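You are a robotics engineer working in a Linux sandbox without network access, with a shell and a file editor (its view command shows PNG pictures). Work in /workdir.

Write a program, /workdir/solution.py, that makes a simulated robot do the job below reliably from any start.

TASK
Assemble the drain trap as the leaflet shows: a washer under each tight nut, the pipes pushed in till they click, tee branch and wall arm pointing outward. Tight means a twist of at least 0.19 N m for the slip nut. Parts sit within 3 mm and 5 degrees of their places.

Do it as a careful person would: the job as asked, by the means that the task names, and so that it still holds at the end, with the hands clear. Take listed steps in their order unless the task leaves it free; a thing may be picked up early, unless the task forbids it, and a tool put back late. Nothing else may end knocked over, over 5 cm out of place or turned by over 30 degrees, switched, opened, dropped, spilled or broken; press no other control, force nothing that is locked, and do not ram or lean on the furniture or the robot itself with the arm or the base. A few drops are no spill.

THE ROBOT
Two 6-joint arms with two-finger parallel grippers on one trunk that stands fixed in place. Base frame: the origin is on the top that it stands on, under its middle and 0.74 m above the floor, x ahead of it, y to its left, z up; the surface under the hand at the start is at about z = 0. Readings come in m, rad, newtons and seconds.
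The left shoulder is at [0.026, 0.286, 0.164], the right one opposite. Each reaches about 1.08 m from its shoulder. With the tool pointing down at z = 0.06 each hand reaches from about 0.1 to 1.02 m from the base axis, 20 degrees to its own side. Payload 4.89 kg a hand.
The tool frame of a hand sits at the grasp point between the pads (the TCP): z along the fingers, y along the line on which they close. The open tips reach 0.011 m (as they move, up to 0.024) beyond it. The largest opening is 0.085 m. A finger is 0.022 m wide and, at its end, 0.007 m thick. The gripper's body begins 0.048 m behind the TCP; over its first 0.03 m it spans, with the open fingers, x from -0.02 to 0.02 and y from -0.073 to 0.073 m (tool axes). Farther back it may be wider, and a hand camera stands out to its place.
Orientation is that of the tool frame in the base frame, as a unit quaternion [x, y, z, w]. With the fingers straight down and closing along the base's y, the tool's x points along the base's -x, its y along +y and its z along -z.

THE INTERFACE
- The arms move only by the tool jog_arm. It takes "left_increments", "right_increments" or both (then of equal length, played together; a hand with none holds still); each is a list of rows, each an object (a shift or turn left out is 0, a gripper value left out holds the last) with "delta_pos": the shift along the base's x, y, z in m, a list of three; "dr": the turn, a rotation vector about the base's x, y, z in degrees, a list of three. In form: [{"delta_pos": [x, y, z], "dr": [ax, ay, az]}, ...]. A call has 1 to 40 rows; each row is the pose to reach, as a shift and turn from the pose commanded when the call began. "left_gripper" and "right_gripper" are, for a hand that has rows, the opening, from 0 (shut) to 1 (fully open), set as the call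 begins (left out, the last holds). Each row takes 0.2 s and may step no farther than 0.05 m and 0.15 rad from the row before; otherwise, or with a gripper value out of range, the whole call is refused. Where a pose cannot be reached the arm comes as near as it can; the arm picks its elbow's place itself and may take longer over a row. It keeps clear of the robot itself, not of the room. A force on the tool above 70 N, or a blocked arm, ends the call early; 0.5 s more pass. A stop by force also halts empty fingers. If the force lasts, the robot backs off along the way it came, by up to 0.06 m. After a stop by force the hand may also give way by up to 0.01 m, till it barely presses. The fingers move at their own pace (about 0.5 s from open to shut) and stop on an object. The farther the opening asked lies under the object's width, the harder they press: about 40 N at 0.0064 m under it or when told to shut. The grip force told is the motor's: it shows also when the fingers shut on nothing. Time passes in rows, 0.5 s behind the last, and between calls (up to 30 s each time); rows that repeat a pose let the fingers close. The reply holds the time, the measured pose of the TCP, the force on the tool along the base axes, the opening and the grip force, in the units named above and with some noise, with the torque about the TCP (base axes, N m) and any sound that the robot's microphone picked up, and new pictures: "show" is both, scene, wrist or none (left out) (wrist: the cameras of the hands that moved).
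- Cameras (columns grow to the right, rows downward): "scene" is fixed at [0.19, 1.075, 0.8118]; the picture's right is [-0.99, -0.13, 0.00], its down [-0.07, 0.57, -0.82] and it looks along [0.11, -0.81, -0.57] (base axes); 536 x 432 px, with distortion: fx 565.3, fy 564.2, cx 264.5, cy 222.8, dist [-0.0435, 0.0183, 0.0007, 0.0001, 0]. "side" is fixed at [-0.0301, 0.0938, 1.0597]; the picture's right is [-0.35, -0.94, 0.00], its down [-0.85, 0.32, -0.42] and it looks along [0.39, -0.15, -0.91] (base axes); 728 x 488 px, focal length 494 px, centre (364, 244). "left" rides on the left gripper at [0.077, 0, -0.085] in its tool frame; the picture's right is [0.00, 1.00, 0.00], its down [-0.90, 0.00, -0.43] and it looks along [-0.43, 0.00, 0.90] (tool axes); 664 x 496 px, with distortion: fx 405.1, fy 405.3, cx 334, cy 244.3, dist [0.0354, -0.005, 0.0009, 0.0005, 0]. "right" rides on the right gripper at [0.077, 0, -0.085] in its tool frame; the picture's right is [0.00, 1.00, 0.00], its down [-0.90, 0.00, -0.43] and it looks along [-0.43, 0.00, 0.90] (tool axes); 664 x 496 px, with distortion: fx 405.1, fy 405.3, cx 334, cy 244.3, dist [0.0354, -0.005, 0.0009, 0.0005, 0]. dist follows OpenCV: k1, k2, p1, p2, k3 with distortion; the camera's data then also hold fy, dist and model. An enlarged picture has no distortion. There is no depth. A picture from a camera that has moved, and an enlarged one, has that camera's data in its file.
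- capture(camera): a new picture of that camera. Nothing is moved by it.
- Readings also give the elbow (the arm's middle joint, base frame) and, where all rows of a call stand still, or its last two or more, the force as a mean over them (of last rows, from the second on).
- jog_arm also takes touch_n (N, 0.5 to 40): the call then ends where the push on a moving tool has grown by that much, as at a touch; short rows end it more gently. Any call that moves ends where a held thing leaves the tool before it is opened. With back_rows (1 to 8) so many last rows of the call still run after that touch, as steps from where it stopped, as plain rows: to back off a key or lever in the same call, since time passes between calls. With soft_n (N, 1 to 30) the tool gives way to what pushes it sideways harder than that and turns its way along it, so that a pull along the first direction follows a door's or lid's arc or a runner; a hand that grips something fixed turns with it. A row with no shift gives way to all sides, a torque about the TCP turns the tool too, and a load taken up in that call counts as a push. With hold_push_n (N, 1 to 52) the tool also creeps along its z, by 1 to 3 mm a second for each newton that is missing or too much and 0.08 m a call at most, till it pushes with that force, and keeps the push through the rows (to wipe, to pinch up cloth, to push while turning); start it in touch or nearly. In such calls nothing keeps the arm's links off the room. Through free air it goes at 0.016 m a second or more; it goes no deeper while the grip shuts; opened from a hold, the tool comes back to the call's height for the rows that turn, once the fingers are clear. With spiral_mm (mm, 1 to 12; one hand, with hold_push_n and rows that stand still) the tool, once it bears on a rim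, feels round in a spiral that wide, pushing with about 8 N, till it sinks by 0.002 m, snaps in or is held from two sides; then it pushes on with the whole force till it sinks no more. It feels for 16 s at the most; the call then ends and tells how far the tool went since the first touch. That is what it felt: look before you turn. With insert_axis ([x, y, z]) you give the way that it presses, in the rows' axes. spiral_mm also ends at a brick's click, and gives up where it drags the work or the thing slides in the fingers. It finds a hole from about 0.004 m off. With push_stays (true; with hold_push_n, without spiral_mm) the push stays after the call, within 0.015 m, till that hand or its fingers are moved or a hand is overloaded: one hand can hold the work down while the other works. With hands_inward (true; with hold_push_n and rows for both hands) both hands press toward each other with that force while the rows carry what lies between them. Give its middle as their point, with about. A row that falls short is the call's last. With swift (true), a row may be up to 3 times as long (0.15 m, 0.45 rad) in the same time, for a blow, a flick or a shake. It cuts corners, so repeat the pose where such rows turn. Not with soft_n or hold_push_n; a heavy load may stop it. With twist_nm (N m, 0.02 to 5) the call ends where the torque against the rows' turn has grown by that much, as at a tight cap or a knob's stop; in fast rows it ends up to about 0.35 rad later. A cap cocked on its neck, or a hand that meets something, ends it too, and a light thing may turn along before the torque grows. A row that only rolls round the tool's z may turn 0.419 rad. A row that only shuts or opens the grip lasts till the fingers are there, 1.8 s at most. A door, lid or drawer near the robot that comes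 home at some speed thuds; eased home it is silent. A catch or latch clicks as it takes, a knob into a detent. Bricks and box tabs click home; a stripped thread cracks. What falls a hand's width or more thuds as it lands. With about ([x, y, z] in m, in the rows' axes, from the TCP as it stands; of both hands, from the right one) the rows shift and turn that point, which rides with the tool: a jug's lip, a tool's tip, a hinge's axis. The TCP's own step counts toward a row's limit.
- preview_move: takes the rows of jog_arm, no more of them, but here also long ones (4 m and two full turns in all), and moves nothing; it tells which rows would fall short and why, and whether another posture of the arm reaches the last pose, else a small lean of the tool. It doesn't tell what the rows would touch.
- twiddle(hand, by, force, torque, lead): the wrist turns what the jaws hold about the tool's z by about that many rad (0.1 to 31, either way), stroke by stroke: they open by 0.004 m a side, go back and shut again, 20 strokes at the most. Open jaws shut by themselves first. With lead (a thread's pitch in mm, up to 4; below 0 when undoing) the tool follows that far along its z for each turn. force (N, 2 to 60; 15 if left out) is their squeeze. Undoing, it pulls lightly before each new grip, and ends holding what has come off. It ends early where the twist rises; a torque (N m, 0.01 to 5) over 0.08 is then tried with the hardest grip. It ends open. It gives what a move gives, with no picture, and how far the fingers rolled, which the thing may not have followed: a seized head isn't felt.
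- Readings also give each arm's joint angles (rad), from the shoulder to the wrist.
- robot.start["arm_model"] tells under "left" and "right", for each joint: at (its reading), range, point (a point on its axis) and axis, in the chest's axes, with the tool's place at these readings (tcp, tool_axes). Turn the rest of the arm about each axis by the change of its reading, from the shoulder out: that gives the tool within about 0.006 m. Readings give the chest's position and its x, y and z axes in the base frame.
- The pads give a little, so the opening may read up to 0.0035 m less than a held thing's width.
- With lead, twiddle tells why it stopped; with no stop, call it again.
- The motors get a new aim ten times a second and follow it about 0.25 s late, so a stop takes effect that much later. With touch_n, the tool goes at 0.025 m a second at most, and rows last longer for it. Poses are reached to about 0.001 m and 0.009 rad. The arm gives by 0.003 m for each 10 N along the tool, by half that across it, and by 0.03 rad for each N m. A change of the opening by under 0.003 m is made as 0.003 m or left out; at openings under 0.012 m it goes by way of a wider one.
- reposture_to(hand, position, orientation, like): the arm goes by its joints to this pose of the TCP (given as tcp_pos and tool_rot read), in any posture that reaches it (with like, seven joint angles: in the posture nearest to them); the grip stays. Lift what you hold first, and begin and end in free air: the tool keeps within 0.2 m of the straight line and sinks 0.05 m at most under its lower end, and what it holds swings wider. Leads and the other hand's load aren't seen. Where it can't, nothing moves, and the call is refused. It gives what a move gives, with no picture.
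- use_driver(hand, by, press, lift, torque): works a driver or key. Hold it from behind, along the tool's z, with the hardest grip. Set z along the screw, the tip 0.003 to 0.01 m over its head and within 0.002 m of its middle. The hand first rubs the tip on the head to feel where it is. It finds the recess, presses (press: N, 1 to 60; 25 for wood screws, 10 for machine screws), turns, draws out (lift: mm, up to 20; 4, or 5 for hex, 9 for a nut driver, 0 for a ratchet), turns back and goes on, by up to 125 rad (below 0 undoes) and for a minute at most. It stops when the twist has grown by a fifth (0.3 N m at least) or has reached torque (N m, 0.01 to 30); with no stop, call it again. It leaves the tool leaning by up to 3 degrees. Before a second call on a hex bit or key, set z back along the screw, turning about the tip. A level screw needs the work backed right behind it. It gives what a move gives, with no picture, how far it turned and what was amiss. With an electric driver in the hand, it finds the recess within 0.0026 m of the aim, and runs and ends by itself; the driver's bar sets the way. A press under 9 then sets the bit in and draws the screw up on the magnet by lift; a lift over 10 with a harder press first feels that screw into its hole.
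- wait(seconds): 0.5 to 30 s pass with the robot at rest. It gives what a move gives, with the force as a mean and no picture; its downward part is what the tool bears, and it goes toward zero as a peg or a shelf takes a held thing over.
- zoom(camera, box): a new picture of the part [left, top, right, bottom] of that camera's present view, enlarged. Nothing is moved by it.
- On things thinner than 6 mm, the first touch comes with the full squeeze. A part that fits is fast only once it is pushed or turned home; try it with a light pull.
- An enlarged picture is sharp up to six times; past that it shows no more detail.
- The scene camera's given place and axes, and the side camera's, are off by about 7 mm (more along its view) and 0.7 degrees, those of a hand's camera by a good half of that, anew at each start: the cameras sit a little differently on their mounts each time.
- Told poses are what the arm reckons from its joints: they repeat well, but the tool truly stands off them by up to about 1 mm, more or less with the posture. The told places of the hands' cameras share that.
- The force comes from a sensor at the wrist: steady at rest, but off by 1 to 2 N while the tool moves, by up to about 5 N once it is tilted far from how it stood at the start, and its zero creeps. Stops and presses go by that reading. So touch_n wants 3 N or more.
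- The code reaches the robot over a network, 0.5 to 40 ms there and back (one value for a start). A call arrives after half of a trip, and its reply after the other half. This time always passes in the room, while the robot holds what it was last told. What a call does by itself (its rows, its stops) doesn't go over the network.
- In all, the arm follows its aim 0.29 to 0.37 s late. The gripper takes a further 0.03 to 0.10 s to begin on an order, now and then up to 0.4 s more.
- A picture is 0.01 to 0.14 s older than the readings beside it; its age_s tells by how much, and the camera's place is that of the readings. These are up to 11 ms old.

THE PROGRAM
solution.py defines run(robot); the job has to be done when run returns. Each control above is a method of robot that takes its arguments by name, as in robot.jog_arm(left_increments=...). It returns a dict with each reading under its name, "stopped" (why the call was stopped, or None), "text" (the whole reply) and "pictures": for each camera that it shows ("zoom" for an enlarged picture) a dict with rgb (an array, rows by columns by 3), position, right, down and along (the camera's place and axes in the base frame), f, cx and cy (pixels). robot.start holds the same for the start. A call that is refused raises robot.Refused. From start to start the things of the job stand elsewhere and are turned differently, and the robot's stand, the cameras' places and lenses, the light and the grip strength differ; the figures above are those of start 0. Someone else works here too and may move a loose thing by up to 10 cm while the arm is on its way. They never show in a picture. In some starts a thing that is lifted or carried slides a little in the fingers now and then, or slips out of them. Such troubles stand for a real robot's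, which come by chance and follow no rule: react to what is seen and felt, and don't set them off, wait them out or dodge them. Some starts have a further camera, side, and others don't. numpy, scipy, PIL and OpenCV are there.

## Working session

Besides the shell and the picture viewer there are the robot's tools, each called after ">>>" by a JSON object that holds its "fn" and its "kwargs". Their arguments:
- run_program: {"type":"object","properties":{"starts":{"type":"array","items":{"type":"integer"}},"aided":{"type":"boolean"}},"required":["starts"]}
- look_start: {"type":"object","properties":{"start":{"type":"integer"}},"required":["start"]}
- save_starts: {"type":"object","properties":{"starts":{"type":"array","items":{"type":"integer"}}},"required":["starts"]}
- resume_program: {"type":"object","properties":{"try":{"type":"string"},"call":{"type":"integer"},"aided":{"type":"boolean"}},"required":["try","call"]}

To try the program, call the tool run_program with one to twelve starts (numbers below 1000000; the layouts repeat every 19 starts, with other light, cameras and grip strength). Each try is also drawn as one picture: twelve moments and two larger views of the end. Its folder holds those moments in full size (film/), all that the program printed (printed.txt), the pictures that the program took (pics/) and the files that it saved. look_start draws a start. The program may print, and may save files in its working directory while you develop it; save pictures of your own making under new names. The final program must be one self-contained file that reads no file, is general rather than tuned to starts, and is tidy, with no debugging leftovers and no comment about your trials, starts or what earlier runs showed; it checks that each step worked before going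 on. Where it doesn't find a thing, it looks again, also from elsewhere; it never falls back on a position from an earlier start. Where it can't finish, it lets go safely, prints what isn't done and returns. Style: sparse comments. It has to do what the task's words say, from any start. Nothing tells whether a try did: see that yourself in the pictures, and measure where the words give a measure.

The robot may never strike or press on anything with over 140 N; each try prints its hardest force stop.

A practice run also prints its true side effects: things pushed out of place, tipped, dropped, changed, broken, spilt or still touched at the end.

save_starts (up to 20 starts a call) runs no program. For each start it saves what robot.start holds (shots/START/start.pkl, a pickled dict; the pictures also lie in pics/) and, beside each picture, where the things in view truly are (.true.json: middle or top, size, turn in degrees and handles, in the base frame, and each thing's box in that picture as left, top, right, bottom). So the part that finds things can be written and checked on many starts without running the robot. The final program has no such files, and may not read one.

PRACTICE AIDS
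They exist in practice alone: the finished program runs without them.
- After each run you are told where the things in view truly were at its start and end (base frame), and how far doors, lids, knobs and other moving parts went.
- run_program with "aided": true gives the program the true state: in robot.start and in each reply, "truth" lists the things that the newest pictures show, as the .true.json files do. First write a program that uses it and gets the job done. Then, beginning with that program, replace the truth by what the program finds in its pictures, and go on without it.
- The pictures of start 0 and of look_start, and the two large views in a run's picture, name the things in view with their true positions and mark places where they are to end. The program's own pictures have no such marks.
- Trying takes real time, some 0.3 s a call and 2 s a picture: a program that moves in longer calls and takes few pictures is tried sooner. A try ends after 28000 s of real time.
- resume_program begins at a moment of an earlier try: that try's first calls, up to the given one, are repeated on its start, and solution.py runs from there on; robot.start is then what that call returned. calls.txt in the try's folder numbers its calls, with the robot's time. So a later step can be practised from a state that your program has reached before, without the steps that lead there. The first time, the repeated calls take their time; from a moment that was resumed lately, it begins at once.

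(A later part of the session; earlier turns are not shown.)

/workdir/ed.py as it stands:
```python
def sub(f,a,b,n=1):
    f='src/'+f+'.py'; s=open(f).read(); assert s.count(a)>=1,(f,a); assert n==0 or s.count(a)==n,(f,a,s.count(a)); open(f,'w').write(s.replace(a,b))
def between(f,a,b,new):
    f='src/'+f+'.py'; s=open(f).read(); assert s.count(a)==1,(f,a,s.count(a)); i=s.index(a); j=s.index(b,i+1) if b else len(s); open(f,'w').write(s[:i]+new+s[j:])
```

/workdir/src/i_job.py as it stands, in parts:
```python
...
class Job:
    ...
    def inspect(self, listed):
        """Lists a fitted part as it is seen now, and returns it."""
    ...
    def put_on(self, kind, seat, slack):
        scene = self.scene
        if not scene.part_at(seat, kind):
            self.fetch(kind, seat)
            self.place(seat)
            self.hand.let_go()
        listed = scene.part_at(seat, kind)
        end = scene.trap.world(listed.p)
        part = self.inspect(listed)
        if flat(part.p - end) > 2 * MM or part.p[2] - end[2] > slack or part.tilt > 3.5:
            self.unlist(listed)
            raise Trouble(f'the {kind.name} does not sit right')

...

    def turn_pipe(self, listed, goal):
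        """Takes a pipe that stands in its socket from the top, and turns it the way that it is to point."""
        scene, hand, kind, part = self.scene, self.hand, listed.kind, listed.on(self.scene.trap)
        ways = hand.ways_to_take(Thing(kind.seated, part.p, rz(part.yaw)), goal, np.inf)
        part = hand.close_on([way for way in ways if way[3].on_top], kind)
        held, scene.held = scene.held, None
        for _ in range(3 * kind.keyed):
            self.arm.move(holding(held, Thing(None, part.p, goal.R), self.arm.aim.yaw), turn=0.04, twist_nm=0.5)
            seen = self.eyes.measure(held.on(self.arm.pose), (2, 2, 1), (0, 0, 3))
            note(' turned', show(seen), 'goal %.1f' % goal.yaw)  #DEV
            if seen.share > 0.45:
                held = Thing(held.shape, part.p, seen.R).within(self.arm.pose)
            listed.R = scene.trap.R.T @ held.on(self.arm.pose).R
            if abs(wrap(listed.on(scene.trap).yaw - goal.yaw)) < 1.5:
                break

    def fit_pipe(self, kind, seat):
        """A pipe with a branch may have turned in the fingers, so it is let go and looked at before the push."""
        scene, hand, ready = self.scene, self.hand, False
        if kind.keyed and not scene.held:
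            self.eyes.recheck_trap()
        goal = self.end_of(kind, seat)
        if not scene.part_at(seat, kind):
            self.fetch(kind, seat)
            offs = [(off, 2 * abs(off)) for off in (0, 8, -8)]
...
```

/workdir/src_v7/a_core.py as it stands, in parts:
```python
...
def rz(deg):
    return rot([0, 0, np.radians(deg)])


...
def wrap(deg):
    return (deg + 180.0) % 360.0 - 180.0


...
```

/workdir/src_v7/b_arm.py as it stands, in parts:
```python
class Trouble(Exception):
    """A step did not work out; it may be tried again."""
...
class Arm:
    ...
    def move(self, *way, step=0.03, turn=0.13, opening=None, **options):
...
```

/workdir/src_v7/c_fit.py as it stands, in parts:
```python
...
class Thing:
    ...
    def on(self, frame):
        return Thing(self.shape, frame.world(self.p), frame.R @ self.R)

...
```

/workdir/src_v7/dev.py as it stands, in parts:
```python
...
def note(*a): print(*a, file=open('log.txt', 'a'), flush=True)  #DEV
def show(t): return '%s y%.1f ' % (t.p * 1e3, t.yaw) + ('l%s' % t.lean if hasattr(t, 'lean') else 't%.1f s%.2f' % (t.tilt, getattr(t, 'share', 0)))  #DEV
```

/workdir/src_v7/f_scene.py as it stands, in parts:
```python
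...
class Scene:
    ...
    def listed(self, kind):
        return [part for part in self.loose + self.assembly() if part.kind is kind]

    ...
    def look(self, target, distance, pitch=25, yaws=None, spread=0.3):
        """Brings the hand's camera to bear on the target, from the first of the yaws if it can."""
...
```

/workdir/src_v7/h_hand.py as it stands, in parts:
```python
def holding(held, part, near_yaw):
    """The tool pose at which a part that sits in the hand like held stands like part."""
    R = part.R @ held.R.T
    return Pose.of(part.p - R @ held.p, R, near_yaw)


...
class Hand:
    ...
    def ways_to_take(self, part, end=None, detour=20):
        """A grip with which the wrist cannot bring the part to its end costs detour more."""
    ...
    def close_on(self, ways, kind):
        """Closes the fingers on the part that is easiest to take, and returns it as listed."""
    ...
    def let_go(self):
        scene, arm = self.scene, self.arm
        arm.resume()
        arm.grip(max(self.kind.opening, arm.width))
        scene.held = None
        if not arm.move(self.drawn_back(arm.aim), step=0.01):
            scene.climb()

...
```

>>> {"fn": "run_program", "kwargs": {"starts": [210,211,212,213,214]}}

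```text
start 210: the program ran to its end; ended at 780 s after 403 calls; force stops 0; side effects: none; picture: runs/056_start210/film.png
truly, at the start (base frame, m): clamped trap bend middle [0.304, -0.002, 0.059], turned 84.0 degrees; slip washer middle [0.225, 0.329, 0.009], turned -92.0 degrees; slip washer middle [0.222, 0.257, 0.009], turned -92.0 degrees; slip washer middle [0.22, 0.185, 0.009], turned -92.0 degrees; slip nut middle [0.214, -0.226, 0.014], turned -77.0 degrees; slip nut middle [0.231, -0.303, 0.014], turned -77.0 degrees; baffle tee middle [0.316, 0.288, 0.059], turned -92.0 degrees; wall arm middle [0.32, -0.271, 0.059], turned -77.0 degrees; slip nut middle [0.248, -0.38, 0.014], turned -77.0 degrees; tailpiece middle [0.313, 0.184, 0.047], turned -92.0 degrees; drain trap leaflet middle [0.52, -0.297, 0.133], turned -92.0 degrees; blue work t-shirt middle [0.527, 0.099, 0.04], its own corners (two of the hem, then the upper outer ends) [[0.41, 0.109, 0.002], [0.538, 0.117, 0.002], [0.426, -0.005, 0.002], [0.454, 0.169, 0.001]], the middle of its top edge [0.661, 0.075, 0.005], 13% lying open; slip washer tray middle [0.27, 0.256, 0.015], turned -92.0 degrees; folded work t-shirt middle [0.529, -0.671, 0.037], turned -89.0 degrees; folded work t-shirt middle [0.546, -0.666, 0.017], turned -91.0 degrees; disposer motor leaflet middle [0.629, 0.345, 0.813], turned -90.0 degrees
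truly, at the end (base frame, m): clamped trap bend middle [0.303, -0.001, 0.059], turned 84.0 degrees; slip washer middle [0.298, -0.047, 0.206], turned -133.0 degrees; slip washer middle [0.307, 0.044, 0.12], turned -109.0 degrees; slip washer middle [0.298, -0.047, 0.12], turned -92.0 degrees; slip nut middle [0.298, -0.047, 0.117], turned -70.0 degrees; slip nut middle [0.307, 0.045, 0.117], turned -91.0 degrees; baffle tee middle [0.297, -0.06, 0.149], turned 84.0 degrees; wall arm middle [0.314, 0.102, 0.149], turned 83.0 degrees; slip nut middle [0.298, -0.047, 0.203], turned -71.0 degrees; tailpiece middle [0.298, -0.047, 0.223], turned -90.0 degrees; slip washer tray middle [0.27, 0.256, 0.015], turned -92.0 degrees; blue work t-shirt middle [0.527, 0.099, 0.04], its own corners (two of the hem, then the upper outer ends) [[0.41, 0.109, 0.002], [0.538, 0.117, 0.002], [0.426, -0.005, 0.002], [0.454, 0.169, 0.001]], the middle of its top edge [0.661, 0.075, 0.005], 13% lying open; grinding chamber leaflet middle [0.629, -0.115, 0.813], turned -90.0 degrees

start 211: the program ran to its end; ended at 800 s after 426 calls; force stops 0; side effects: none; picture: runs/056_start211/film.png
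truly, at the start (base frame, m): clamped trap bend middle [0.252, -0.009, 0.059], turned 80.0 degrees; slip washer middle [0.231, 0.332, 0.009], turned -80.0 degrees; slip washer middle [0.243, 0.261, 0.009], turned -80.0 degrees; slip washer middle [0.255, 0.19, 0.009], turned -80.0 degrees; slip nut middle [0.242, -0.247, 0.014], turned -88.0 degrees; slip nut middle [0.244, -0.325, 0.014], turned -88.0 degrees; baffle tee middle [0.329, 0.31, 0.059], turned -80.0 degrees; wall arm middle [0.338, -0.31, 0.059], turned -88.0 degrees; slip nut middle [0.247, -0.404, 0.014], turned -88.0 degrees; tailpiece middle [0.346, 0.207, 0.047], turned -80.0 degrees; drain trap leaflet middle [0.512, -0.265, 0.133], turned -90.0 degrees; blue work t-shirt middle [0.527, 0.098, 0.04], its own corners (two of the hem, then the upper outer ends) [[0.41, 0.108, 0.002], [0.538, 0.117, 0.002], [0.426, -0.006, 0.002], [0.454, 0.169, 0.001]], the middle of its top edge [0.661, 0.074, 0.005], 13% lying open; slip washer tray middle [0.29, 0.269, 0.015], turned -80.0 degrees; slip nut tray middle [0.288, -0.324, 0.038], turned -88.0 degrees; grinding chamber leaflet middle [0.629, -0.115, 0.813], turned -90.0 degrees
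truly, at the end (base frame, m): clamped trap bend middle [0.25, -0.008, 0.059], turned 80.0 degrees; slip washer middle [0.242, -0.053, 0.206], turned -100.0 degrees; slip washer middle [0.258, 0.037, 0.12], turned -96.0 degrees; slip washer middle [0.242, -0.053, 0.12], turned -101.0 degrees; slip nut middle [0.242, -0.053, 0.117], turned -83.0 degrees; slip nut middle [0.259, 0.038, 0.117], turned -102.0 degrees; baffle tee middle [0.24, -0.066, 0.149], turned 80.0 degrees; wall arm middle [0.269, 0.095, 0.149], turned 80.0 degrees; slip nut middle [0.242, -0.053, 0.203], turned -82.0 degrees; tailpiece middle [0.242, -0.053, 0.223], turned -122.0 degrees; slip washer tray middle [0.29, 0.269, 0.015], turned -80.0 degrees; blue work t-shirt middle [0.527, 0.098, 0.04], its own corners (two of the hem, then the upper outer ends) [[0.41, 0.108, 0.002], [0.538, 0.117, 0.002], [0.426, -0.006, 0.002], [0.454, 0.169, 0.001]], the middle of its top edge [0.661, 0.074, 0.005], 13% lying open; grinding chamber leaflet middle [0.629, -0.115, 0.813], turned -90.0 degrees

start 212: the program ran to its end; ended at 744 s after 385 calls; force stops 0; side effects: none; picture: runs/056_start212/film.png
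truly, at the start (base frame, m): clamped trap bend middle [0.264, -0.029, 0.059], turned -13.0 degrees; slip washer middle [0.231, 0.33, 0.009], turned -90.0 degrees; slip washer middle [0.231, 0.258, 0.009], turned -90.0 degrees; slip washer middle [0.23, 0.186, 0.009], turned -90.0 degrees; slip nut middle [0.244, -0.223, 0.014], turned -101.0 degrees; slip nut middle [0.229, -0.301, 0.014], turned -101.0 degrees; baffle tee middle [0.324, 0.291, 0.059], turned -90.0 degrees; wall arm middle [0.323, -0.307, 0.059], turned -101.0 degrees; slip nut middle [0.213, -0.378, 0.014], turned -101.0 degrees; tailpiece middle [0.323, 0.187, 0.047], turned -90.0 degrees; drain trap leaflet middle [0.539, -0.289, 0.133], turned -93.0 degrees; blue work t-shirt middle [0.527, 0.099, 0.04], its own corners (two of the hem, then the upper outer ends) [[0.41, 0.109, 0.002], [0.538, 0.117, 0.002], [0.426, -0.005, 0.002], [0.454, 0.169, 0.001]], the middle of its top edge [0.661, 0.075, 0.005], 13% lying open; slip washer tray middle [0.279, 0.257, 0.015], turned -90.0 degrees
truly, at the end (base frame, m): clamped trap bend middle [0.263, -0.028, 0.059], turned -14.0 degrees; slip washer middle [0.219, -0.017, 0.206], turned -130.0 degrees; slip washer middle [0.308, -0.039, 0.12], turned -110.0 degrees; slip washer middle [0.218, -0.017, 0.12], turned -91.0 degrees; slip nut middle [0.218, -0.017, 0.117], turned -96.0 degrees; slip nut middle [0.308, -0.039, 0.117], turned -93.0 degrees; baffle tee middle [0.205, -0.014, 0.149], turned -13.0 degrees; wall arm middle [0.364, -0.053, 0.149], turned -14.0 degrees; slip nut middle [0.218, -0.017, 0.203], turned -15.0 degrees; tailpiece middle [0.218, -0.017, 0.223], turned -82.0 degrees; slip washer tray middle [0.279, 0.257, 0.015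], turned -90.0 degrees; blue work t-shirt middle [0.527, 0.099, 0.04], its own corners (two of the hem, then the upper outer ends) [[0.41, 0.109, 0.002], [0.538, 0.117, 0.002], [0.426, -0.005, 0.002], [0.454, 0.169, 0.001]], the middle of its top edge [0.661, 0.075, 0.005], 13% lying open; grinding chamber leaflet middle [0.629, -0.115, 0.813], turned -90.0 degrees

start 213: the program ran to its end; ended at 748 s after 397 calls; force stops 0; side effects: none; picture: runs/056_start213/film.png
truly, at the start (base frame, m): clamped trap bend middle [0.17, -0.09, 0.059], turned 2.0 degrees; slip washer middle [0.197, 0.277, 0.009], turned -88.0 degrees; slip washer middle [0.199, 0.205, 0.009], turned -88.0 degrees; slip washer middle [0.201, 0.133, 0.009], turned -88.0 degrees; slip nut middle [0.201, -0.289, 0.014], turned -86.0 degrees; slip nut middle [0.206, -0.368, 0.014], turned -86.0 degrees; baffle tee middle [0.291, 0.241, 0.059], turned -88.0 degrees; wall arm middle [0.299, -0.349, 0.059], turned -86.0 degrees; slip nut middle [0.212, -0.446, 0.014], turned -86.0 degrees; tailpiece middle [0.294, 0.138, 0.047], turned -88.0 degrees; folded work t-shirt middle [0.479, -0.721, 0.037], turned -89.0 degrees; blue work t-shirt middle [0.477, 0.049, 0.04], its own corners (two of the hem, then the upper outer ends) [[0.36, 0.059, 0.002], [0.488, 0.067, 0.002], [0.377, -0.055, 0.002], [0.404, 0.119, 0.001]], the middle of its top edge [0.611, 0.025, 0.005], 13% lying open; folded work t-shirt middle [0.496, -0.716, 0.017], turned -91.0 degrees; shirt board middle [0.485, -0.717, 0.004], turned -90.0 degrees; drain trap leaflet middle [0.484, -0.338, 0.133], turned -92.0 degrees; grinding chamber leaflet middle [0.579, -0.165, 0.813], turned -90.0 degrees
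truly, at the end (base frame, m): clamped trap bend middle [0.169, -0.088, 0.059], turned 1.0 degrees; slip washer middle [0.123, -0.088, 0.206], turned -89.0 degrees; slip washer middle [0.214, -0.087, 0.12], turned -110.0 degrees; slip washer middle [0.122, -0.088, 0.12], turned -110.0 degrees; slip nut middle [0.123, -0.089, 0.117], turned -100.0 degrees; slip nut middle [0.123, -0.089, 0.203], turned -1.0 degrees; baffle tee middle [0.109, -0.089, 0.149], turned 1.0 degrees; wall arm middle [0.273, -0.087, 0.149], turned 0.0 degrees; slip nut middle [0.215, -0.087, 0.117], turned -160.0 degrees; tailpiece middle [0.123, -0.089, 0.223], turned -83.0 degrees; slip washer tray middle [0.247, 0.206, 0.015], turned -88.0 degrees; grinding chamber leaflet middle [0.579, -0.165, 0.813], turned -90.0 degrees; blue work t-shirt middle [0.477, 0.049, 0.04], its own corners (two of the hem, then the upper outer ends) [[0.36, 0.059, 0.002], [0.488, 0.067, 0.002], [0.377, -0.055, 0.002], [0.404, 0.119, 0.001]], the middle of its top edge [0.611, 0.025, 0.005], 13% lying open

start 214: the program ran to its end; ended at 718 s after 379 calls; force stops 0; side effects: none; picture: runs/056_start214/film.png
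truly, at the start (base frame, m): clamped trap bend middle [0.309, -0.004, 0.059], turned -91.0 degrees; slip washer middle [0.231, 0.331, 0.009], turned -94.0 degrees; slip washer middle [0.226, 0.259, 0.009], turned -94.0 degrees; slip washer middle [0.221, 0.188, 0.009], turned -94.0 degrees; slip nut middle [0.236, -0.244, 0.014], turned -92.0 degrees; slip nut middle [0.233, -0.323, 0.014], turned -92.0 degrees; baffle tee middle [0.321, 0.286, 0.059], turned -94.0 degrees; wall arm middle [0.327, -0.315, 0.059], turned -92.0 degrees; slip nut middle [0.23, -0.402, 0.014], turned -92.0 degrees; tailpiece middle [0.314, 0.183, 0.047], turned -94.0 degrees; drain trap leaflet middle [0.523, -0.295, 0.133], turned -88.0 degrees; blue work t-shirt middle [0.527, 0.098, 0.04], its own corners (two of the hem, then the upper outer ends) [[0.41, 0.108, 0.002], [0.538, 0.117, 0.002], [0.426, -0.006, 0.002], [0.454, 0.169, 0.001]], the middle of its top edge [0.661, 0.074, 0.005], 13% lying open; slip washer tray middle [0.274, 0.256, 0.015], turned -94.0 degrees
truly, at the end (base frame, m): clamped trap bend middle [0.308, -0.003, 0.059], turned -90.0 degrees; slip washer middle [0.308, 0.043, 0.206], turned -115.0 degrees; slip washer middle [0.308, -0.049, 0.12], turned -113.0 degrees; slip washer middle [0.309, 0.043, 0.12], turned -94.0 degrees; slip nut middle [0.308, 0.043, 0.117], turned -87.0 degrees; slip nut middle [0.307, -0.049, 0.117], turned -105.0 degrees; baffle tee middle [0.308, 0.056, 0.149], turned -91.0 degrees; wall arm middle [0.307, -0.107, 0.149], turned -91.0 degrees; slip nut middle [0.308, 0.043, 0.203], turned -105.0 degrees; tailpiece middle [0.308, 0.043, 0.223], turned -83.0 degrees; slip washer tray middle [0.274, 0.256, 0.015], turned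 -94.0 degrees; blue work t-shirt middle [0.527, 0.098, 0.04], its own corners (two of the hem, then the upper outer ends) [[0.41, 0.108, 0.002], [0.538, 0.117, 0.002], [0.426, -0.006, 0.002], [0.454, 0.169, 0.001]], the middle of its top edge [0.661, 0.074, 0.005], 13% lying open; grinding chamber leaflet middle [0.629, -0.115, 0.813], turned -90.0 degrees
```

```bash
cd /workdir && for d in runs/056_*; do echo "## $d"; grep -E "TROUBLE|caught|END|Stopped|left the tool" $d/log.txt | cut -c1-140; sed -n '/^== tee/,/^== washer on the tee/p' $d/log.txt | grep -E "placed|turned|snap" | cut -c1-110; done; grep -h lifted runs/056_*/log.txt | head
```

```text
## runs/056_start210
END 0 t780 real 489
 placed [298.4 -45.8 205.6] y-96.2 t0.0 s0.88 off [ 0.2 -0.2  2. ]
 turned [298.  -45.4 205.6] y-96.1 t0.0 s0.78 goal -96.1
  ! t464 snap |  [298.8 -46.2 204.1] y38.6 l[-0.4  0.4]
 placed [298.2 -45.7 204.4] y-96.2 t0.0 s0.94 off [-0.2  0.1 -1.2]
 placed [306.8  45.6 185.7] y83.2 t0.2 s1.00 off [-0.2 -0.1  2.2]
 turned [306.9  45.9 185.5] y83.8 t0.0 s0.38 goal 83.9
  ! t569 snap |  [307.1  45.9 170.3] y83.1 l[0.  0.2]
 placed [307.1  45.6 184.7] y83.3 t0.3 s0.87 off [ 0.3 -0.  -1. ]
## runs/056_start211
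  ! t406 None | stopped in row 8 (left hand): the held thing left the tool; the commanded pose is now the measured one [331.1 295.6 249.6] y
TROUBLE t406 the arm was stopped on its way
END 0 t800 real 530
 placed [243.1 -54.4 205.8] y155.4 t0.2 s0.96 off [-1.3  1.1  1.5]
 turned [242.7 -54.7 205.9] y-100.1 t0.3 s0.78 goal -100.0
  ! t531 snap |  [244.2 -53.  204.3] y35.0 l[0.1 0.4]
 placed [243.  -54.1 205. ] y-100.1 t0.1 s0.91 off [-0.   0.3 -0.8]
 placed [259.1  36.4 186.3] y79.6 t0.1 s0.94 off [ 0.2 -0.4  2.3]
 turned [259.1  37.1 186.5] y80.0 t0.0 s0.36 goal 80.0
  ! t600 snap |  [259.   36.2 170.9] y80.2 l[ 0.1 -0.1]
 placed [259.   36.6 185.3] y79.9 t0.1 s0.94 off [-0.   0.2 -1. ]
## runs/056_start212
END 0 t744 real 471
 placed [218.1 -17.4 206.1] y166.6 t0.2 s0.90 off [-0.3 -0.2  2.1]
 turned [218.6 -16.6 206.3] y167.3 t0.0 s0.74 goal 167.0
  ! t467 snap |  [217.4 -17.3 205.1] y-58.2 l[-0.1 -0.2]
 placed [218.2 -17.2 205. ] y167.0 t0.1 s0.89 off [ 0.1  0.2 -1.1]
 placed [307.8 -38.9 184.9] y-13.2 t0.2 s0.87 off [0.  0.4 0.7]
 turned [308.4 -38.9 185.1] y-12.9 t0.0 s0.27 goal -13.0
  ! t533 snap |  [308.1 -39.3 169.5] y-13.2 l[-0.1  0.2]
 placed [307.7 -38.8 184.4] y-13.4 t0.4 s0.84 off [-0.1  0.  -0.6]
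## runs/056_start213
END 0 t748 real 477
 placed [123.  -91.3 206.4] y-178.7 t0.3 s0.87 off [-0.   0.   1.9]
 turned [122.1 -92.2 206.6] y-179.4 t0.0 s0.73 goal -178.5
  ! t478 snap |  [123.4 -90.7 205.1] y-43.7 l[0.1 0.2]
 placed [122.7 -91.6 205.3] y-178.8 t0.1 s0.84 off [-0.3 -0.2 -1. ]
 placed [214.4 -89.3 187.4] y1.9 t0.2 s0.91 off [-0.6 -0.3  2.9]
 turned [215.2 -89.4 186.9] y1.6 t0.1 s0.19 goal 1.5
  ! t545 snap |  [214.1 -87.9 171. ] y0.8 l[ 0.  -0.5]
 placed [214.8 -89.1 186.2] y0.9 t0.4 s0.91 off [ 0.4  0.2 -1.1]
## runs/056_start214
END 0 t718 real 466
 placed [309.2  42.4 206.1] y89.0 t0.2 s0.91 off [0.4 0.2 2. ]
 turned [309.5  42.5 206.2] y90.1 t0.1 s0.66 goal 89.4
  ! t449 snap |  [308.8  41.8 204.5] y-45.3 l[0.  0.1]
 placed [308.8  42.4 204.8] y89.6 t0.2 s0.92 off [-0.4  0.  -1.3]
 placed [308.6 -49.5 187. ] y-91.2 t0.1 s0.98 off [0.4 0.4 3.2]
 turned [308.9 -49.2 187.4] y-90.6 t0.1 s0.27 goal -90.6
  ! t510 snap |  [307.1 -49.4 171.1] y-90.5 l[ 0.2 -0. ]
 placed [308.3 -49.5 185.9] y-90.8 t0.2 s0.96 off [-0.3 -0.  -1. ]
```

```bash
cd /workdir && python3 - <<'E'
from ed import *
between('i_job',"    def turn_pipe(self, listed, goal):","    def fit_pipe(self, kind, seat):",'''    def take_aligned(self, listed, goal):
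        """Takes a pipe that stands in its socket from the top, and turns it the way that it is to point.
        After more than a slight turn, the fingers let go for another look."""
        scene, arm, hand, kind = self.scene, self.arm, self.hand, listed.kind
        for _ in range(4):
            part = self.inspect(listed)
            ways = hand.ways_to_take(Thing(kind.seated, part.p, rz(part.yaw)), goal, np.inf)
            part = hand.close_on([way for way in ways if way[3].on_top], kind)
            held, scene.held = scene.held, None
            if kind.keyed:
                arm.move(holding(held, Thing(None, part.p, goal.R), arm.aim.yaw), turn=0.04, twist_nm=0.5)
                listed.R = scene.trap.R.T @ held.on(arm.pose).R
                note(' turned', show(part), 'goal %.1f' % goal.yaw)  #DEV
            if not kind.keyed or abs(wrap(part.yaw - goal.yaw)) < 2.5:
                return
            hand.let_go()
        raise Trouble(f'the {kind.name} does not turn outward')

''')
sub('i_job',"""                self.inspect(listed)
                self.turn_pipe(listed, goal)
""","""                self.take_aligned(listed, goal)
""")
E
sed -n '/def take_aligned/,/def clear_overhang/p' src/i_job.py; bash build.sh && python3 -c "import solution"
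```

```text
    def take_aligned(self, listed, goal):
        """Takes a pipe that stands in its socket from the top, and turns it the way that it is to point.
        After more than a slight turn, the fingers let go for another look."""
        scene, arm, hand, kind = self.scene, self.arm, self.hand, listed.kind
        for _ in range(4):
            part = self.inspect(listed)
            ways = hand.ways_to_take(Thing(kind.seated, part.p, rz(part.yaw)), goal, np.inf)
            part = hand.close_on([way for way in ways if way[3].on_top], kind)
            held, scene.held = scene.held, None
            if kind.keyed:
                arm.move(holding(held, Thing(None, part.p, goal.R), arm.aim.yaw), turn=0.04, twist_nm=0.5)
                listed.R = scene.trap.R.T @ held.on(arm.pose).R
                note(' turned', show(part), 'goal %.1f' % goal.yaw)  #DEV
            if not kind.keyed or abs(wrap(part.yaw - goal.yaw)) < 2.5:
                return
            hand.let_go()
        raise Trouble(f'the {kind.name} does not turn outward')

    def fit_pipe(self, kind, seat):
        """A pipe with a branch may have turned in the fingers, so it is let go and looked at before the push."""
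        scene, hand, ready = self.scene, self.hand, False
        if kind.keyed and not scene.held:
            self.eyes.recheck_trap()
        goal = self.end_of(kind, seat)
        if not scene.part_at(seat, kind):
            self.fetch(kind, seat)
            offs = [(off, 2 * abs(off)) for off in (0, 8, -8)]
            offs += [(off, 17 + abs(off) / 8) for off in range(-120, 121, 15)]
            yaws = [(goal.yaw + off, cost / (1 + 4 * hand.grip.sideways)) for off, cost in offs]
            self.place(seat, yaws if kind.keyed else None)
            ready = not (hand.grip.sideways or kind.keyed)
            if not ready:
                hand.let_go()
        listed = scene.part_at(seat, kind)
        if not listed.fast:
            if not ready:
                self.take_aligned(listed, goal)
            listed.fast = self.push()
            hand.let_go()
        part = self.inspect(listed)
        if not listed.fast and kind.keyed and abs(wrap(part.yaw - goal.yaw)) > 3.5:
            raise Trouble(f'the {kind.name} has turned in its socket')
        if not listed.fast or part.p[2] - goal.p[2] > 2.5 * MM:
            listed.fast |= self.press(part)
            part = self.inspect(listed)
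        if part.p[2] - goal.p[2] > (2.5 if listed.fast else 0.8) * MM:
            raise Trouble(f'the {kind.name} does not click home')
        if kind.keyed and abs(wrap(part.yaw - goal.yaw)) > 5:
            print(f'Not done: the {kind.name} is fast in its socket but does not point straight outward.')

    def clear_overhang(self, seat):
```

>>> {"fn": "run_program", "kwargs": {"starts": [215,216,217,218,219,230]}}

```text
start 215: the program ran to its end; ended at 754 s after 387 calls; force stops 0; side effects: none; picture: runs/057_start215/film.png
truly, at the start (base frame, m): clamped trap bend middle [0.212, -0.051, 0.059], turned 94.0 degrees; slip washer middle [0.25, 0.291, 0.009], turned -90.0 degrees; slip washer middle [0.25, 0.219, 0.009], turned -90.0 degrees; slip washer middle [0.251, 0.147, 0.009], turned -90.0 degrees; slip nut middle [0.234, -0.249, 0.014], turned -92.0 degrees; slip nut middle [0.232, -0.328, 0.014], turned -92.0 degrees; baffle tee middle [0.343, 0.253, 0.059], turned -90.0 degrees; wall arm middle [0.326, -0.319, 0.059], turned -92.0 degrees; slip nut middle [0.23, -0.407, 0.014], turned -92.0 degrees; tailpiece middle [0.344, 0.15, 0.047], turned -90.0 degrees; drain trap leaflet middle [0.516, -0.32, 0.133], turned -96.0 degrees; blue work t-shirt middle [0.527, 0.049, 0.04], its own corners (two of the hem, then the upper outer ends) [[0.41, 0.059, 0.002], [0.538, 0.067, 0.002], [0.427, -0.055, 0.002], [0.454, 0.119, 0.001]], the middle of its top edge [0.661, 0.025, 0.005], 13% lying open; slip nut tray middle [0.276, -0.329, 0.038], turned -92.0 degrees; slip washer tray middle [0.298, 0.219, 0.015], turned -90.0 degrees
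truly, at the end (base frame, m): clamped trap bend middle [0.211, -0.05, 0.059], turned 94.0 degrees; slip washer middle [0.214, -0.096, 0.206], turned -129.0 degrees; slip washer middle [0.208, -0.004, 0.12], turned -110.0 degrees; slip washer middle [0.215, -0.096, 0.12], turned -90.0 degrees; slip nut middle [0.214, -0.096, 0.117], turned -87.0 degrees; slip nut middle [0.208, -0.004, 0.117], turned -105.0 degrees; baffle tee middle [0.215, -0.109, 0.149], turned 94.0 degrees; wall arm middle [0.204, 0.054, 0.149], turned 94.0 degrees; slip nut middle [0.214, -0.096, 0.203], turned -105.0 degrees; tailpiece middle [0.214, -0.096, 0.223], turned -82.0 degrees; slip washer tray middle [0.298, 0.219, 0.015], turned -90.0 degrees; blue work t-shirt middle [0.527, 0.049, 0.04], its own corners (two of the hem, then the upper outer ends) [[0.41, 0.059, 0.002], [0.538, 0.067, 0.002], [0.427, -0.055, 0.002], [0.454, 0.119, 0.001]], the middle of its top edge [0.661, 0.025, 0.005], 13% lying open; grinding chamber leaflet middle [0.629, -0.165, 0.813], turned -90.0 degrees

start 216: the program ran to its end; ended at 2488 s after 1257 calls; force stops 0; side effects: none; picture: runs/057_start216/film.png
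truly, at the start (base frame, m): clamped trap bend middle [0.186, -0.02, 0.059], turned 49.0 degrees; slip washer middle [0.242, 0.322, 0.009], turned -90.0 degrees; slip washer middle [0.242, 0.25, 0.009], turned -90.0 degrees; slip washer middle [0.242, 0.178, 0.009], turned -90.0 degrees; slip nut middle [0.23, -0.236, 0.014], turned -98.0 degrees; slip nut middle [0.22, -0.314, 0.014], turned -98.0 degrees; baffle tee middle [0.335, 0.284, 0.059], turned -90.0 degrees; wall arm middle [0.314, -0.315, 0.059], turned -98.0 degrees; slip nut middle [0.209, -0.392, 0.014], turned -98.0 degrees; tailpiece middle [0.335, 0.18, 0.047], turned -90.0 degrees; drain trap leaflet middle [0.512, -0.293, 0.133], turned -93.0 degrees; blue work t-shirt middle [0.527, 0.099, 0.04], its own corners (two of the hem, then the upper outer ends) [[0.41, 0.109, 0.002], [0.538, 0.117, 0.002], [0.426, -0.005, 0.002], [0.454, 0.169, 0.001]], the middle of its top edge [0.661, 0.075, 0.005], 13% lying open; slip washer tray middle [0.29, 0.25, 0.015], turned -90.0 degrees
truly, at the end (base frame, m): clamped trap bend middle [0.186, -0.02, 0.059], turned 49.0 degrees; slip washer middle [0.242, 0.322, 0.009], turned -90.0 degrees; slip washer middle [0.242, 0.25, 0.009], turned -90.0 degrees; slip washer middle [0.155, -0.055, 0.12], turned -90.0 degrees; slip nut middle [0.23, -0.236, 0.014], turned -98.0 degrees; slip nut middle [0.22, -0.314, 0.014], turned -98.0 degrees; baffle tee middle [0.335, 0.284, 0.059], turned -90.0 degrees; wall arm middle [0.314, -0.315, 0.059], turned -98.0 degrees; slip nut middle [0.209, -0.392, 0.014], turned -98.0 degrees; tailpiece middle [0.335, 0.18, 0.047], turned -90.0 degrees; slip washer tray middle [0.29, 0.25, 0.015], turned -90.0 degrees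; blue work t-shirt middle [0.527, 0.099, 0.04], its own corners (two of the hem, then the upper outer ends) [[0.41, 0.109, 0.002], [0.538, 0.117, 0.002], [0.426, -0.005, 0.002], [0.454, 0.169, 0.001]], the middle of its top edge [0.661, 0.075, 0.005], 13% lying open; grinding chamber leaflet middle [0.629, -0.115, 0.813], turned -90.0 degrees
Stopped: the slip nut is not to be found. Not done: nut on A, washer on B, nut on B, tee, room for the wall arm, wall arm, washer on the tee, nut on the tee, tailpiece.

start 217: the program ran to its end; ended at 769 s after 378 calls; force stops 0; side effects: none; picture: runs/057_start217/film.png
truly, at the start (base frame, m): clamped trap bend middle [0.218, -0.031, 0.059], turned -140.0 degrees; slip washer middle [0.217, 0.327, 0.009], turned -81.0 degrees; slip washer middle [0.229, 0.256, 0.009], turned -81.0 degrees; slip washer middle [0.241, 0.185, 0.009], turned -81.0 degrees; slip nut middle [0.259, -0.238, 0.014], turned -94.0 degrees; slip nut middle [0.253, -0.317, 0.014], turned -94.0 degrees; baffle tee middle [0.315, 0.304, 0.059], turned -81.0 degrees; wall arm middle [0.348, -0.312, 0.059], turned -94.0 degrees; slip nut middle [0.247, -0.396, 0.014], turned -94.0 degrees; tailpiece middle [0.332, 0.202, 0.047], turned -81.0 degrees; drain trap leaflet middle [0.542, -0.262, 0.133], turned -92.0 degrees; blue work t-shirt middle [0.527, 0.099, 0.04], its own corners (two of the hem, then the upper outer ends) [[0.41, 0.109, 0.002], [0.538, 0.117, 0.002], [0.426, -0.005, 0.002], [0.454, 0.169, 0.001]], the middle of its top edge [0.661, 0.075, 0.005], 13% lying open; slip nut tray middle [0.297, -0.32, 0.038], turned -94.0 degrees; slip washer tray middle [0.276, 0.264, 0.015], turned -81.0 degrees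; folded work t-shirt middle [0.529, -0.671, 0.037], turned -89.0 degrees; folded work t-shirt middle [0.546, -0.666, 0.017], turned -91.0 degrees
truly, at the end (base frame, m): clamped trap bend middle [0.217, -0.029, 0.059], turned -140.0 degrees; slip washer middle [0.252, 0.001, 0.206], turned -119.0 degrees; slip washer middle [0.182, -0.059, 0.12], turned -92.0 degrees; slip washer middle [0.252, 0.001, 0.12], turned -101.0 degrees; slip nut middle [0.252, 0.001, 0.117], turned -94.0 degrees; slip nut middle [0.252, 0.001, 0.203], turned -97.0 degrees; baffle tee middle [0.262, 0.01, 0.149], turned -140.0 degrees; wall arm middle [0.138, -0.097, 0.149], turned -139.0 degrees; slip nut middle [0.182, -0.059, 0.117], turned -88.0 degrees; tailpiece middle [0.252, 0.001, 0.223], turned -83.0 degrees; slip washer tray middle [0.276, 0.264, 0.015], turned -81.0 degrees; blue work t-shirt middle [0.527, 0.099, 0.04], its own corners (two of the hem, then the upper outer ends) [[0.41, 0.109, 0.002], [0.538, 0.117, 0.002], [0.426, -0.005, 0.002], [0.454, 0.169, 0.001]], the middle of its top edge [0.661, 0.075, 0.005], 13% lying open; grinding chamber leaflet middle [0.629, -0.115, 0.813], turned -90.0 degrees

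start 218: the program ran to its end; ended at 839 s after 430 calls; force stops 0; side effects: none; picture: runs/057_start218/film.png
truly, at the start (base frame, m): clamped trap bend middle [0.273, 0.008, 0.059], turned 167.0 degrees; slip washer middle [0.228, 0.34, 0.009], turned -90.0 degrees; slip washer middle [0.228, 0.268, 0.009], turned -90.0 degrees; slip washer middle [0.228, 0.196, 0.009], turned -90.0 degrees; slip nut middle [0.241, -0.251, 0.014], turned -82.0 degrees; slip nut middle [0.252, -0.329, 0.014], turned -82.0 degrees; baffle tee middle [0.321, 0.301, 0.059], turned -90.0 degrees; wall arm middle [0.343, -0.304, 0.059], turned -82.0 degrees; slip nut middle [0.263, -0.407, 0.014], turned -82.0 degrees; tailpiece middle [0.321, 0.198, 0.047], turned -90.0 degrees; drain trap leaflet middle [0.53, -0.288, 0.133], turned -88.0 degrees; blue work t-shirt middle [0.527, 0.099, 0.04], its own corners (two of the hem, then the upper outer ends) [[0.41, 0.109, 0.002], [0.538, 0.117, 0.002], [0.426, -0.005, 0.002], [0.454, 0.169, 0.001]], the middle of its top edge [0.661, 0.075, 0.005], 13% lying open; folded work t-shirt middle [0.529, -0.671, 0.037], turned -89.0 degrees; folded work t-shirt middle [0.546, -0.666, 0.017], turned -91.0 degrees; shirt board middle [0.535, -0.667, 0.004], turned -90.0 degrees; slip nut tray middle [0.296, -0.323, 0.038], turned -82.0 degrees
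truly, at the end (base frame, m): clamped trap bend middle [0.273, 0.009, 0.059], turned 166.0 degrees; slip washer middle [0.317, -0.002, 0.206], turned -130.0 degrees; slip washer middle [0.228, 0.02, 0.12], turned -111.0 degrees; slip washer middle [0.318, -0.002, 0.12], turned -91.0 degrees; slip nut middle [0.317, -0.002, 0.117], turned -75.0 degrees; slip nut middle [0.228, 0.02, 0.117], turned -97.0 degrees; baffle tee middle [0.331, -0.005, 0.149], turned 166.0 degrees; wall arm middle [0.172, 0.033, 0.149], turned 167.0 degrees; slip nut middle [0.317, -0.002, 0.203], turned -72.0 degrees; tailpiece middle [0.317, -0.002, 0.223], turned -123.0 degrees; slip washer tray middle [0.276, 0.268, 0.015], turned -90.0 degrees; blue work t-shirt middle [0.527, 0.099, 0.04], its own corners (two of the hem, then the upper outer ends) [[0.41, 0.109, 0.002], [0.538, 0.117, 0.002], [0.426, -0.005, 0.002], [0.454, 0.169, 0.001]], the middle of its top edge [0.661, 0.075, 0.005], 13% lying open; grinding chamber leaflet middle [0.629, -0.115, 0.813], turned -90.0 degrees

start 219: the program ran to its end; ended at 815 s after 419 calls; force stops 0; side effects: none; picture: runs/057_start219/film.png
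truly, at the start (base frame, m): clamped trap bend middle [0.264, -0.019, 0.059], turned 175.0 degrees; slip washer middle [0.248, 0.329, 0.009], turned -91.0 degrees; slip washer middle [0.247, 0.257, 0.009], turned -91.0 degrees; slip washer middle [0.247, 0.185, 0.009], turned -91.0 degrees; slip nut middle [0.245, -0.241, 0.014], turned -98.0 degrees; slip nut middle [0.234, -0.319, 0.014], turned -98.0 degrees; baffle tee middle [0.341, 0.289, 0.059], turned -91.0 degrees; wall arm middle [0.329, -0.32, 0.059], turned -98.0 degrees; slip nut middle [0.224, -0.397, 0.014], turned -98.0 degrees; tailpiece middle [0.34, 0.186, 0.047], turned -91.0 degrees; drain trap leaflet middle [0.52, -0.254, 0.133], turned -88.0 degrees; blue work t-shirt middle [0.527, 0.099, 0.04], its own corners (two of the hem, then the upper outer ends) [[0.41, 0.109, 0.002], [0.538, 0.117, 0.002], [0.426, -0.005, 0.002], [0.454, 0.169, 0.001]], the middle of its top edge [0.661, 0.075, 0.005], 13% lying open; slip washer tray middle [0.295, 0.256, 0.015], turned -91.0 degrees; folded work t-shirt middle [0.529, -0.671, 0.037], turned -89.0 degrees; folded work t-shirt middle [0.546, -0.666, 0.017], turned -91.0 degrees; slip nut tray middle [0.278, -0.325, 0.038], turned -98.0 degrees
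truly, at the end (base frame, m): clamped trap bend middle [0.262, -0.017, 0.059], turned 174.0 degrees; slip washer middle [0.308, -0.022, 0.206], turned -111.0 degrees; slip washer middle [0.216, -0.013, 0.12], turned -156.0 degrees; slip washer middle [0.307, -0.022, 0.12], turned -92.0 degrees; slip nut middle [0.308, -0.022, 0.117], turned -94.0 degrees; slip nut middle [0.216, -0.012, 0.117], turned -93.0 degrees; baffle tee middle [0.321, -0.023, 0.149], turned 174.0 degrees; wall arm middle [0.159, -0.006, 0.149], turned 174.0 degrees; slip nut middle [0.308, -0.022, 0.203], turned -112.0 degrees; tailpiece middle [0.308, -0.022, 0.223], turned -90.0 degrees; slip washer tray middle [0.295, 0.256, 0.015], turned -91.0 degrees; blue work t-shirt middle [0.527, 0.099, 0.04], its own corners (two of the hem, then the upper outer ends) [[0.41, 0.109, 0.002], [0.538, 0.117, 0.002], [0.426, -0.005, 0.002], [0.454, 0.169, 0.001]], the middle of its top edge [0.661, 0.075, 0.005], 13% lying open; grinding chamber leaflet middle [0.629, -0.115, 0.813], turned -90.0 degrees

start 230: the program ran to its end; ended at 764 s after 402 calls; force stops 0; side effects: none; picture: runs/057_start230/film.png
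truly, at the start (base frame, m): clamped trap bend middle [0.252, -0.009, 0.059], turned 80.0 degrees; slip washer middle [0.231, 0.332, 0.009], turned -80.0 degrees; slip washer middle [0.243, 0.261, 0.009], turned -80.0 degrees; slip washer middle [0.255, 0.19, 0.009], turned -80.0 degrees; slip nut middle [0.242, -0.246, 0.014], turned -88.0 degrees; slip nut middle [0.245, -0.325, 0.014], turned -88.0 degrees; baffle tee middle [0.329, 0.31, 0.059], turned -80.0 degrees; wall arm middle [0.338, -0.31, 0.059], turned -88.0 degrees; slip nut middle [0.247, -0.404, 0.014], turned -88.0 degrees; tailpiece middle [0.346, 0.208, 0.047], turned -80.0 degrees; blue work t-shirt middle [0.527, 0.099, 0.04], its own corners (two of the hem, then the upper outer ends) [[0.41, 0.109, 0.002], [0.538, 0.117, 0.002], [0.426, -0.005, 0.002], [0.454, 0.169, 0.001]], the middle of its top edge [0.661, 0.075, 0.005], 13% lying open; drain trap leaflet middle [0.512, -0.265, 0.133], turned -90.0 degrees; slip washer tray middle [0.29, 0.269, 0.015], turned -80.0 degrees
truly, at the end (base frame, m): clamped trap bend middle [0.251, -0.008, 0.059], turned 80.0 degrees; slip washer middle [0.243, -0.053, 0.206], turned -100.0 degrees; slip washer middle [0.259, 0.037, 0.12], turned -116.0 degrees; slip washer middle [0.243, -0.053, 0.12], turned -101.0 degrees; slip nut middle [0.243, -0.053, 0.117], turned -105.0 degrees; slip nut middle [0.243, -0.053, 0.203], turned -82.0 degrees; baffle tee middle [0.241, -0.067, 0.149], turned 80.0 degrees; wall arm middle [0.27, 0.094, 0.149], turned 79.0 degrees; slip nut middle [0.259, 0.037, 0.117], turned -101.0 degrees; tailpiece middle [0.243, -0.053, 0.223], turned -123.0 degrees; slip washer tray middle [0.29, 0.269, 0.015], turned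 -80.0 degrees; blue work t-shirt middle [0.527, 0.099, 0.04], its own corners (two of the hem, then the upper outer ends) [[0.41, 0.109, 0.002], [0.538, 0.117, 0.002], [0.426, -0.005, 0.002], [0.454, 0.169, 0.001]], the middle of its top edge [0.661, 0.075, 0.005], 13% lying open; grinding chamber leaflet middle [0.629, -0.115, 0.813], turned -90.0 degrees
```

```bash
cd /workdir && for d in runs/057_*; do echo "## $d"; grep -E "TROUBLE|caught|END|Stopped|left the tool" $d/log.txt | cut -c1-140; sed -n '/^== tee/,/^== washer on the tee/p' $d/log.txt | grep -E "placed|turned|snap" | cut -c1-110; done
```

```text
## runs/057_start215
END 0 t754 real 569
 placed [213.9 -95.7 205.8] y-86.1 t0.2 s0.92 off [-0.4 -0.3  2.1]
 turned [214.2 -95.8 205.6] y-86.2 t0.0 s0.00 goal -86.3
  ! t476 snap |  [214.4 -95.8 204.1] y49.0 l[ 0.  -0.1]
 placed [214.3 -96.  204.6] y-86.1 t0.1 s0.88 off [ 0.4 -0.2 -1.2]
 placed [208.1  -4.5 184. ] y93.6 t0.8 s0.77 off [ 0.4 -0.3  0.3]
 turned [207.9  -4.7 185.5] y93.5 t0.0 s0.00 goal 93.7
  ! t549 snap |  [208.3  -4.5 170. ] y94.1 l[ 0.2 -0.1]
 placed [208.2  -4.3 182.9] y93.9 t0.8 s0.82 off [ 0.1  0.2 -1.1]
## runs/057_start216
TROUBLE t148 the slip nut is not to be found
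TROUBLE t356 the slip nut is not to be found
TROUBLE t562 the slip nut is not to be found
TROUBLE t787 the slip nut is not to be found
TROUBLE t1000 the slip nut is not to be found
TROUBLE t1236 the slip nut is not to be found
TROUBLE t1395 the slip nut is not to be found
TROUBLE t1602 the slip nut is not to be found
TROUBLE t1826 the slip nut is not to be found
TROUBLE t2046 the slip nut is not to be found
TROUBLE t2272 the slip nut is not to be found
TROUBLE t2474 the slip nut is not to be found
END 9 t2488 real 2238
## runs/057_start217
END 0 t769 real 551
 placed [252.9   0.1 206.4] y41.2 t0.1 s0.85 off [ 0.2 -0.2  2.3]
 turned [252.7   0.3 206.2] y41.3 t0.0 s0.00 goal 40.5
  ! t490 snap |  [252.3   0.3 204.7] y-94.5 l[-0.3 -0.3]
 placed [252.8   0.4 205.3] y40.5 t0.0 s0.82 off [-0.1  0.3 -1.1]
 placed [182.9 -58.7 184.7] y-139.5 t0.8 s0.80 off [0.  0.6 0.5]
 turned [182.9 -59.2 185.4] y-140.0 t0.0 s0.00 goal -139.5
  ! t559 snap |  [182.5 -58.2 170.1] y-139.1 l[0.1 0. ]
 placed [183.5 -58.4 183.7] y-139.0 t0.6 s0.86 off [ 0.6  0.3 -1. ]
## runs/057_start218
  ! t715 thud | stopped in row 7 (left hand): the held thing left the tool; the commanded pose is now the measured one [320.1 198.1 230.5] y
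TROUBLE t715 the arm was stopped on its way
END 0 t839 real 614
 placed [316.7  -2.4 206.3] y-13.7 t0.4 s0.77 off [0.3 0.  2.1]
 turned [316.8  -2.3 206.2] y-13.6 t0.0 s0.00 goal -13.5
  ! t472 snap |  [316.2  -2.9 205. ] y-148.7 l[0.2 0.1]
 placed [316.4  -2.4 204.7] y-14.2 t0.4 s0.82 off [-0.3  0.  -1.6]
 placed [227.6  19.2 185.4] y167.2 t0.5 s0.82 off [ 0.7 -0.2  1. ]
 turned [227.6  19.2 185.9] y167.4 t0.0 s0.00 goal 166.5
  ! t542 snap |  [227.8  19.7 170.4] y-193.1 l[0.  0.2]
 placed [227.6  19.2 184.4] y166.5 t0.3 s0.84 off [-0. -0. -1.]
## runs/057_start219
TROUBLE t272 the washer is not to be found
END 0 t815 real 584
 placed [306.5 -20.9 206.7] y-5.8 t1.0 s0.79 off [-0.1  0.1  2.5]
 turned [306.2 -21.  206.4] y-4.8 t0.0 s0.00 goal -5.0
  ! t511 snap |  [307.3 -21.5 205. ] y-139.8 l[0.2 0.1]
 placed [306.6 -21.  205. ] y-5.3 t0.6 s0.82 off [ 0.1 -0.  -1.7]
 placed [215.9 -12.2 184.7] y-154.3 t0.7 s0.93 off [0.7 0.6 0.3]
 turned [215.3 -12.8 185.3] y-154.3 t0.0 s0.00 goal 175.0
 placed [215.2 -13.  185.8] y174.9 t0.3 s0.83 off [-0.7 -0.8  1. ]
 turned [215.1 -12.7 186.9] y175.8 t0.0 s0.00 goal 175.0
  ! t597 snap |  [215.5 -13.  171.6] y-185.2 l[ 0.1 -0. ]
 placed [215.7 -12.9 185.5] y174.6 t0.1 s0.76 off [ 0.5  0.1 -0.3]
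## runs/057_start230
TROUBLE t160 the slip nut is not to be found
END 0 t764 real 561
 placed [242.  -53.2 206.5] y-100.1 t0.1 s0.87 off [-0.1 -0.7  2.2]
 turned [242.  -53.1 206.3] y-100.1 t0.0 s0.00 goal -99.8
  ! t493 snap |  [242.8 -53.9 204.8] y35.4 l[0.2 0.2]
 placed [241.8 -52.8 205.2] y-99.6 t0.1 s0.85 off [-0.2  0.4 -1.3]
 placed [258.   37.5 186.7] y80.1 t0.2 s0.94 off [ 0.4 -0.5  2.4]
 turned [257.8  38.  187.1] y80.3 t0.0 s0.00 goal 80.2
  ! t561 snap |  [258.7  37.4 171.1] y79.9 l[0.5 0.1]
 placed [257.5  37.8 185.7] y79.7 t0.2 s0.97 off [-0.5  0.3 -1. ]
```

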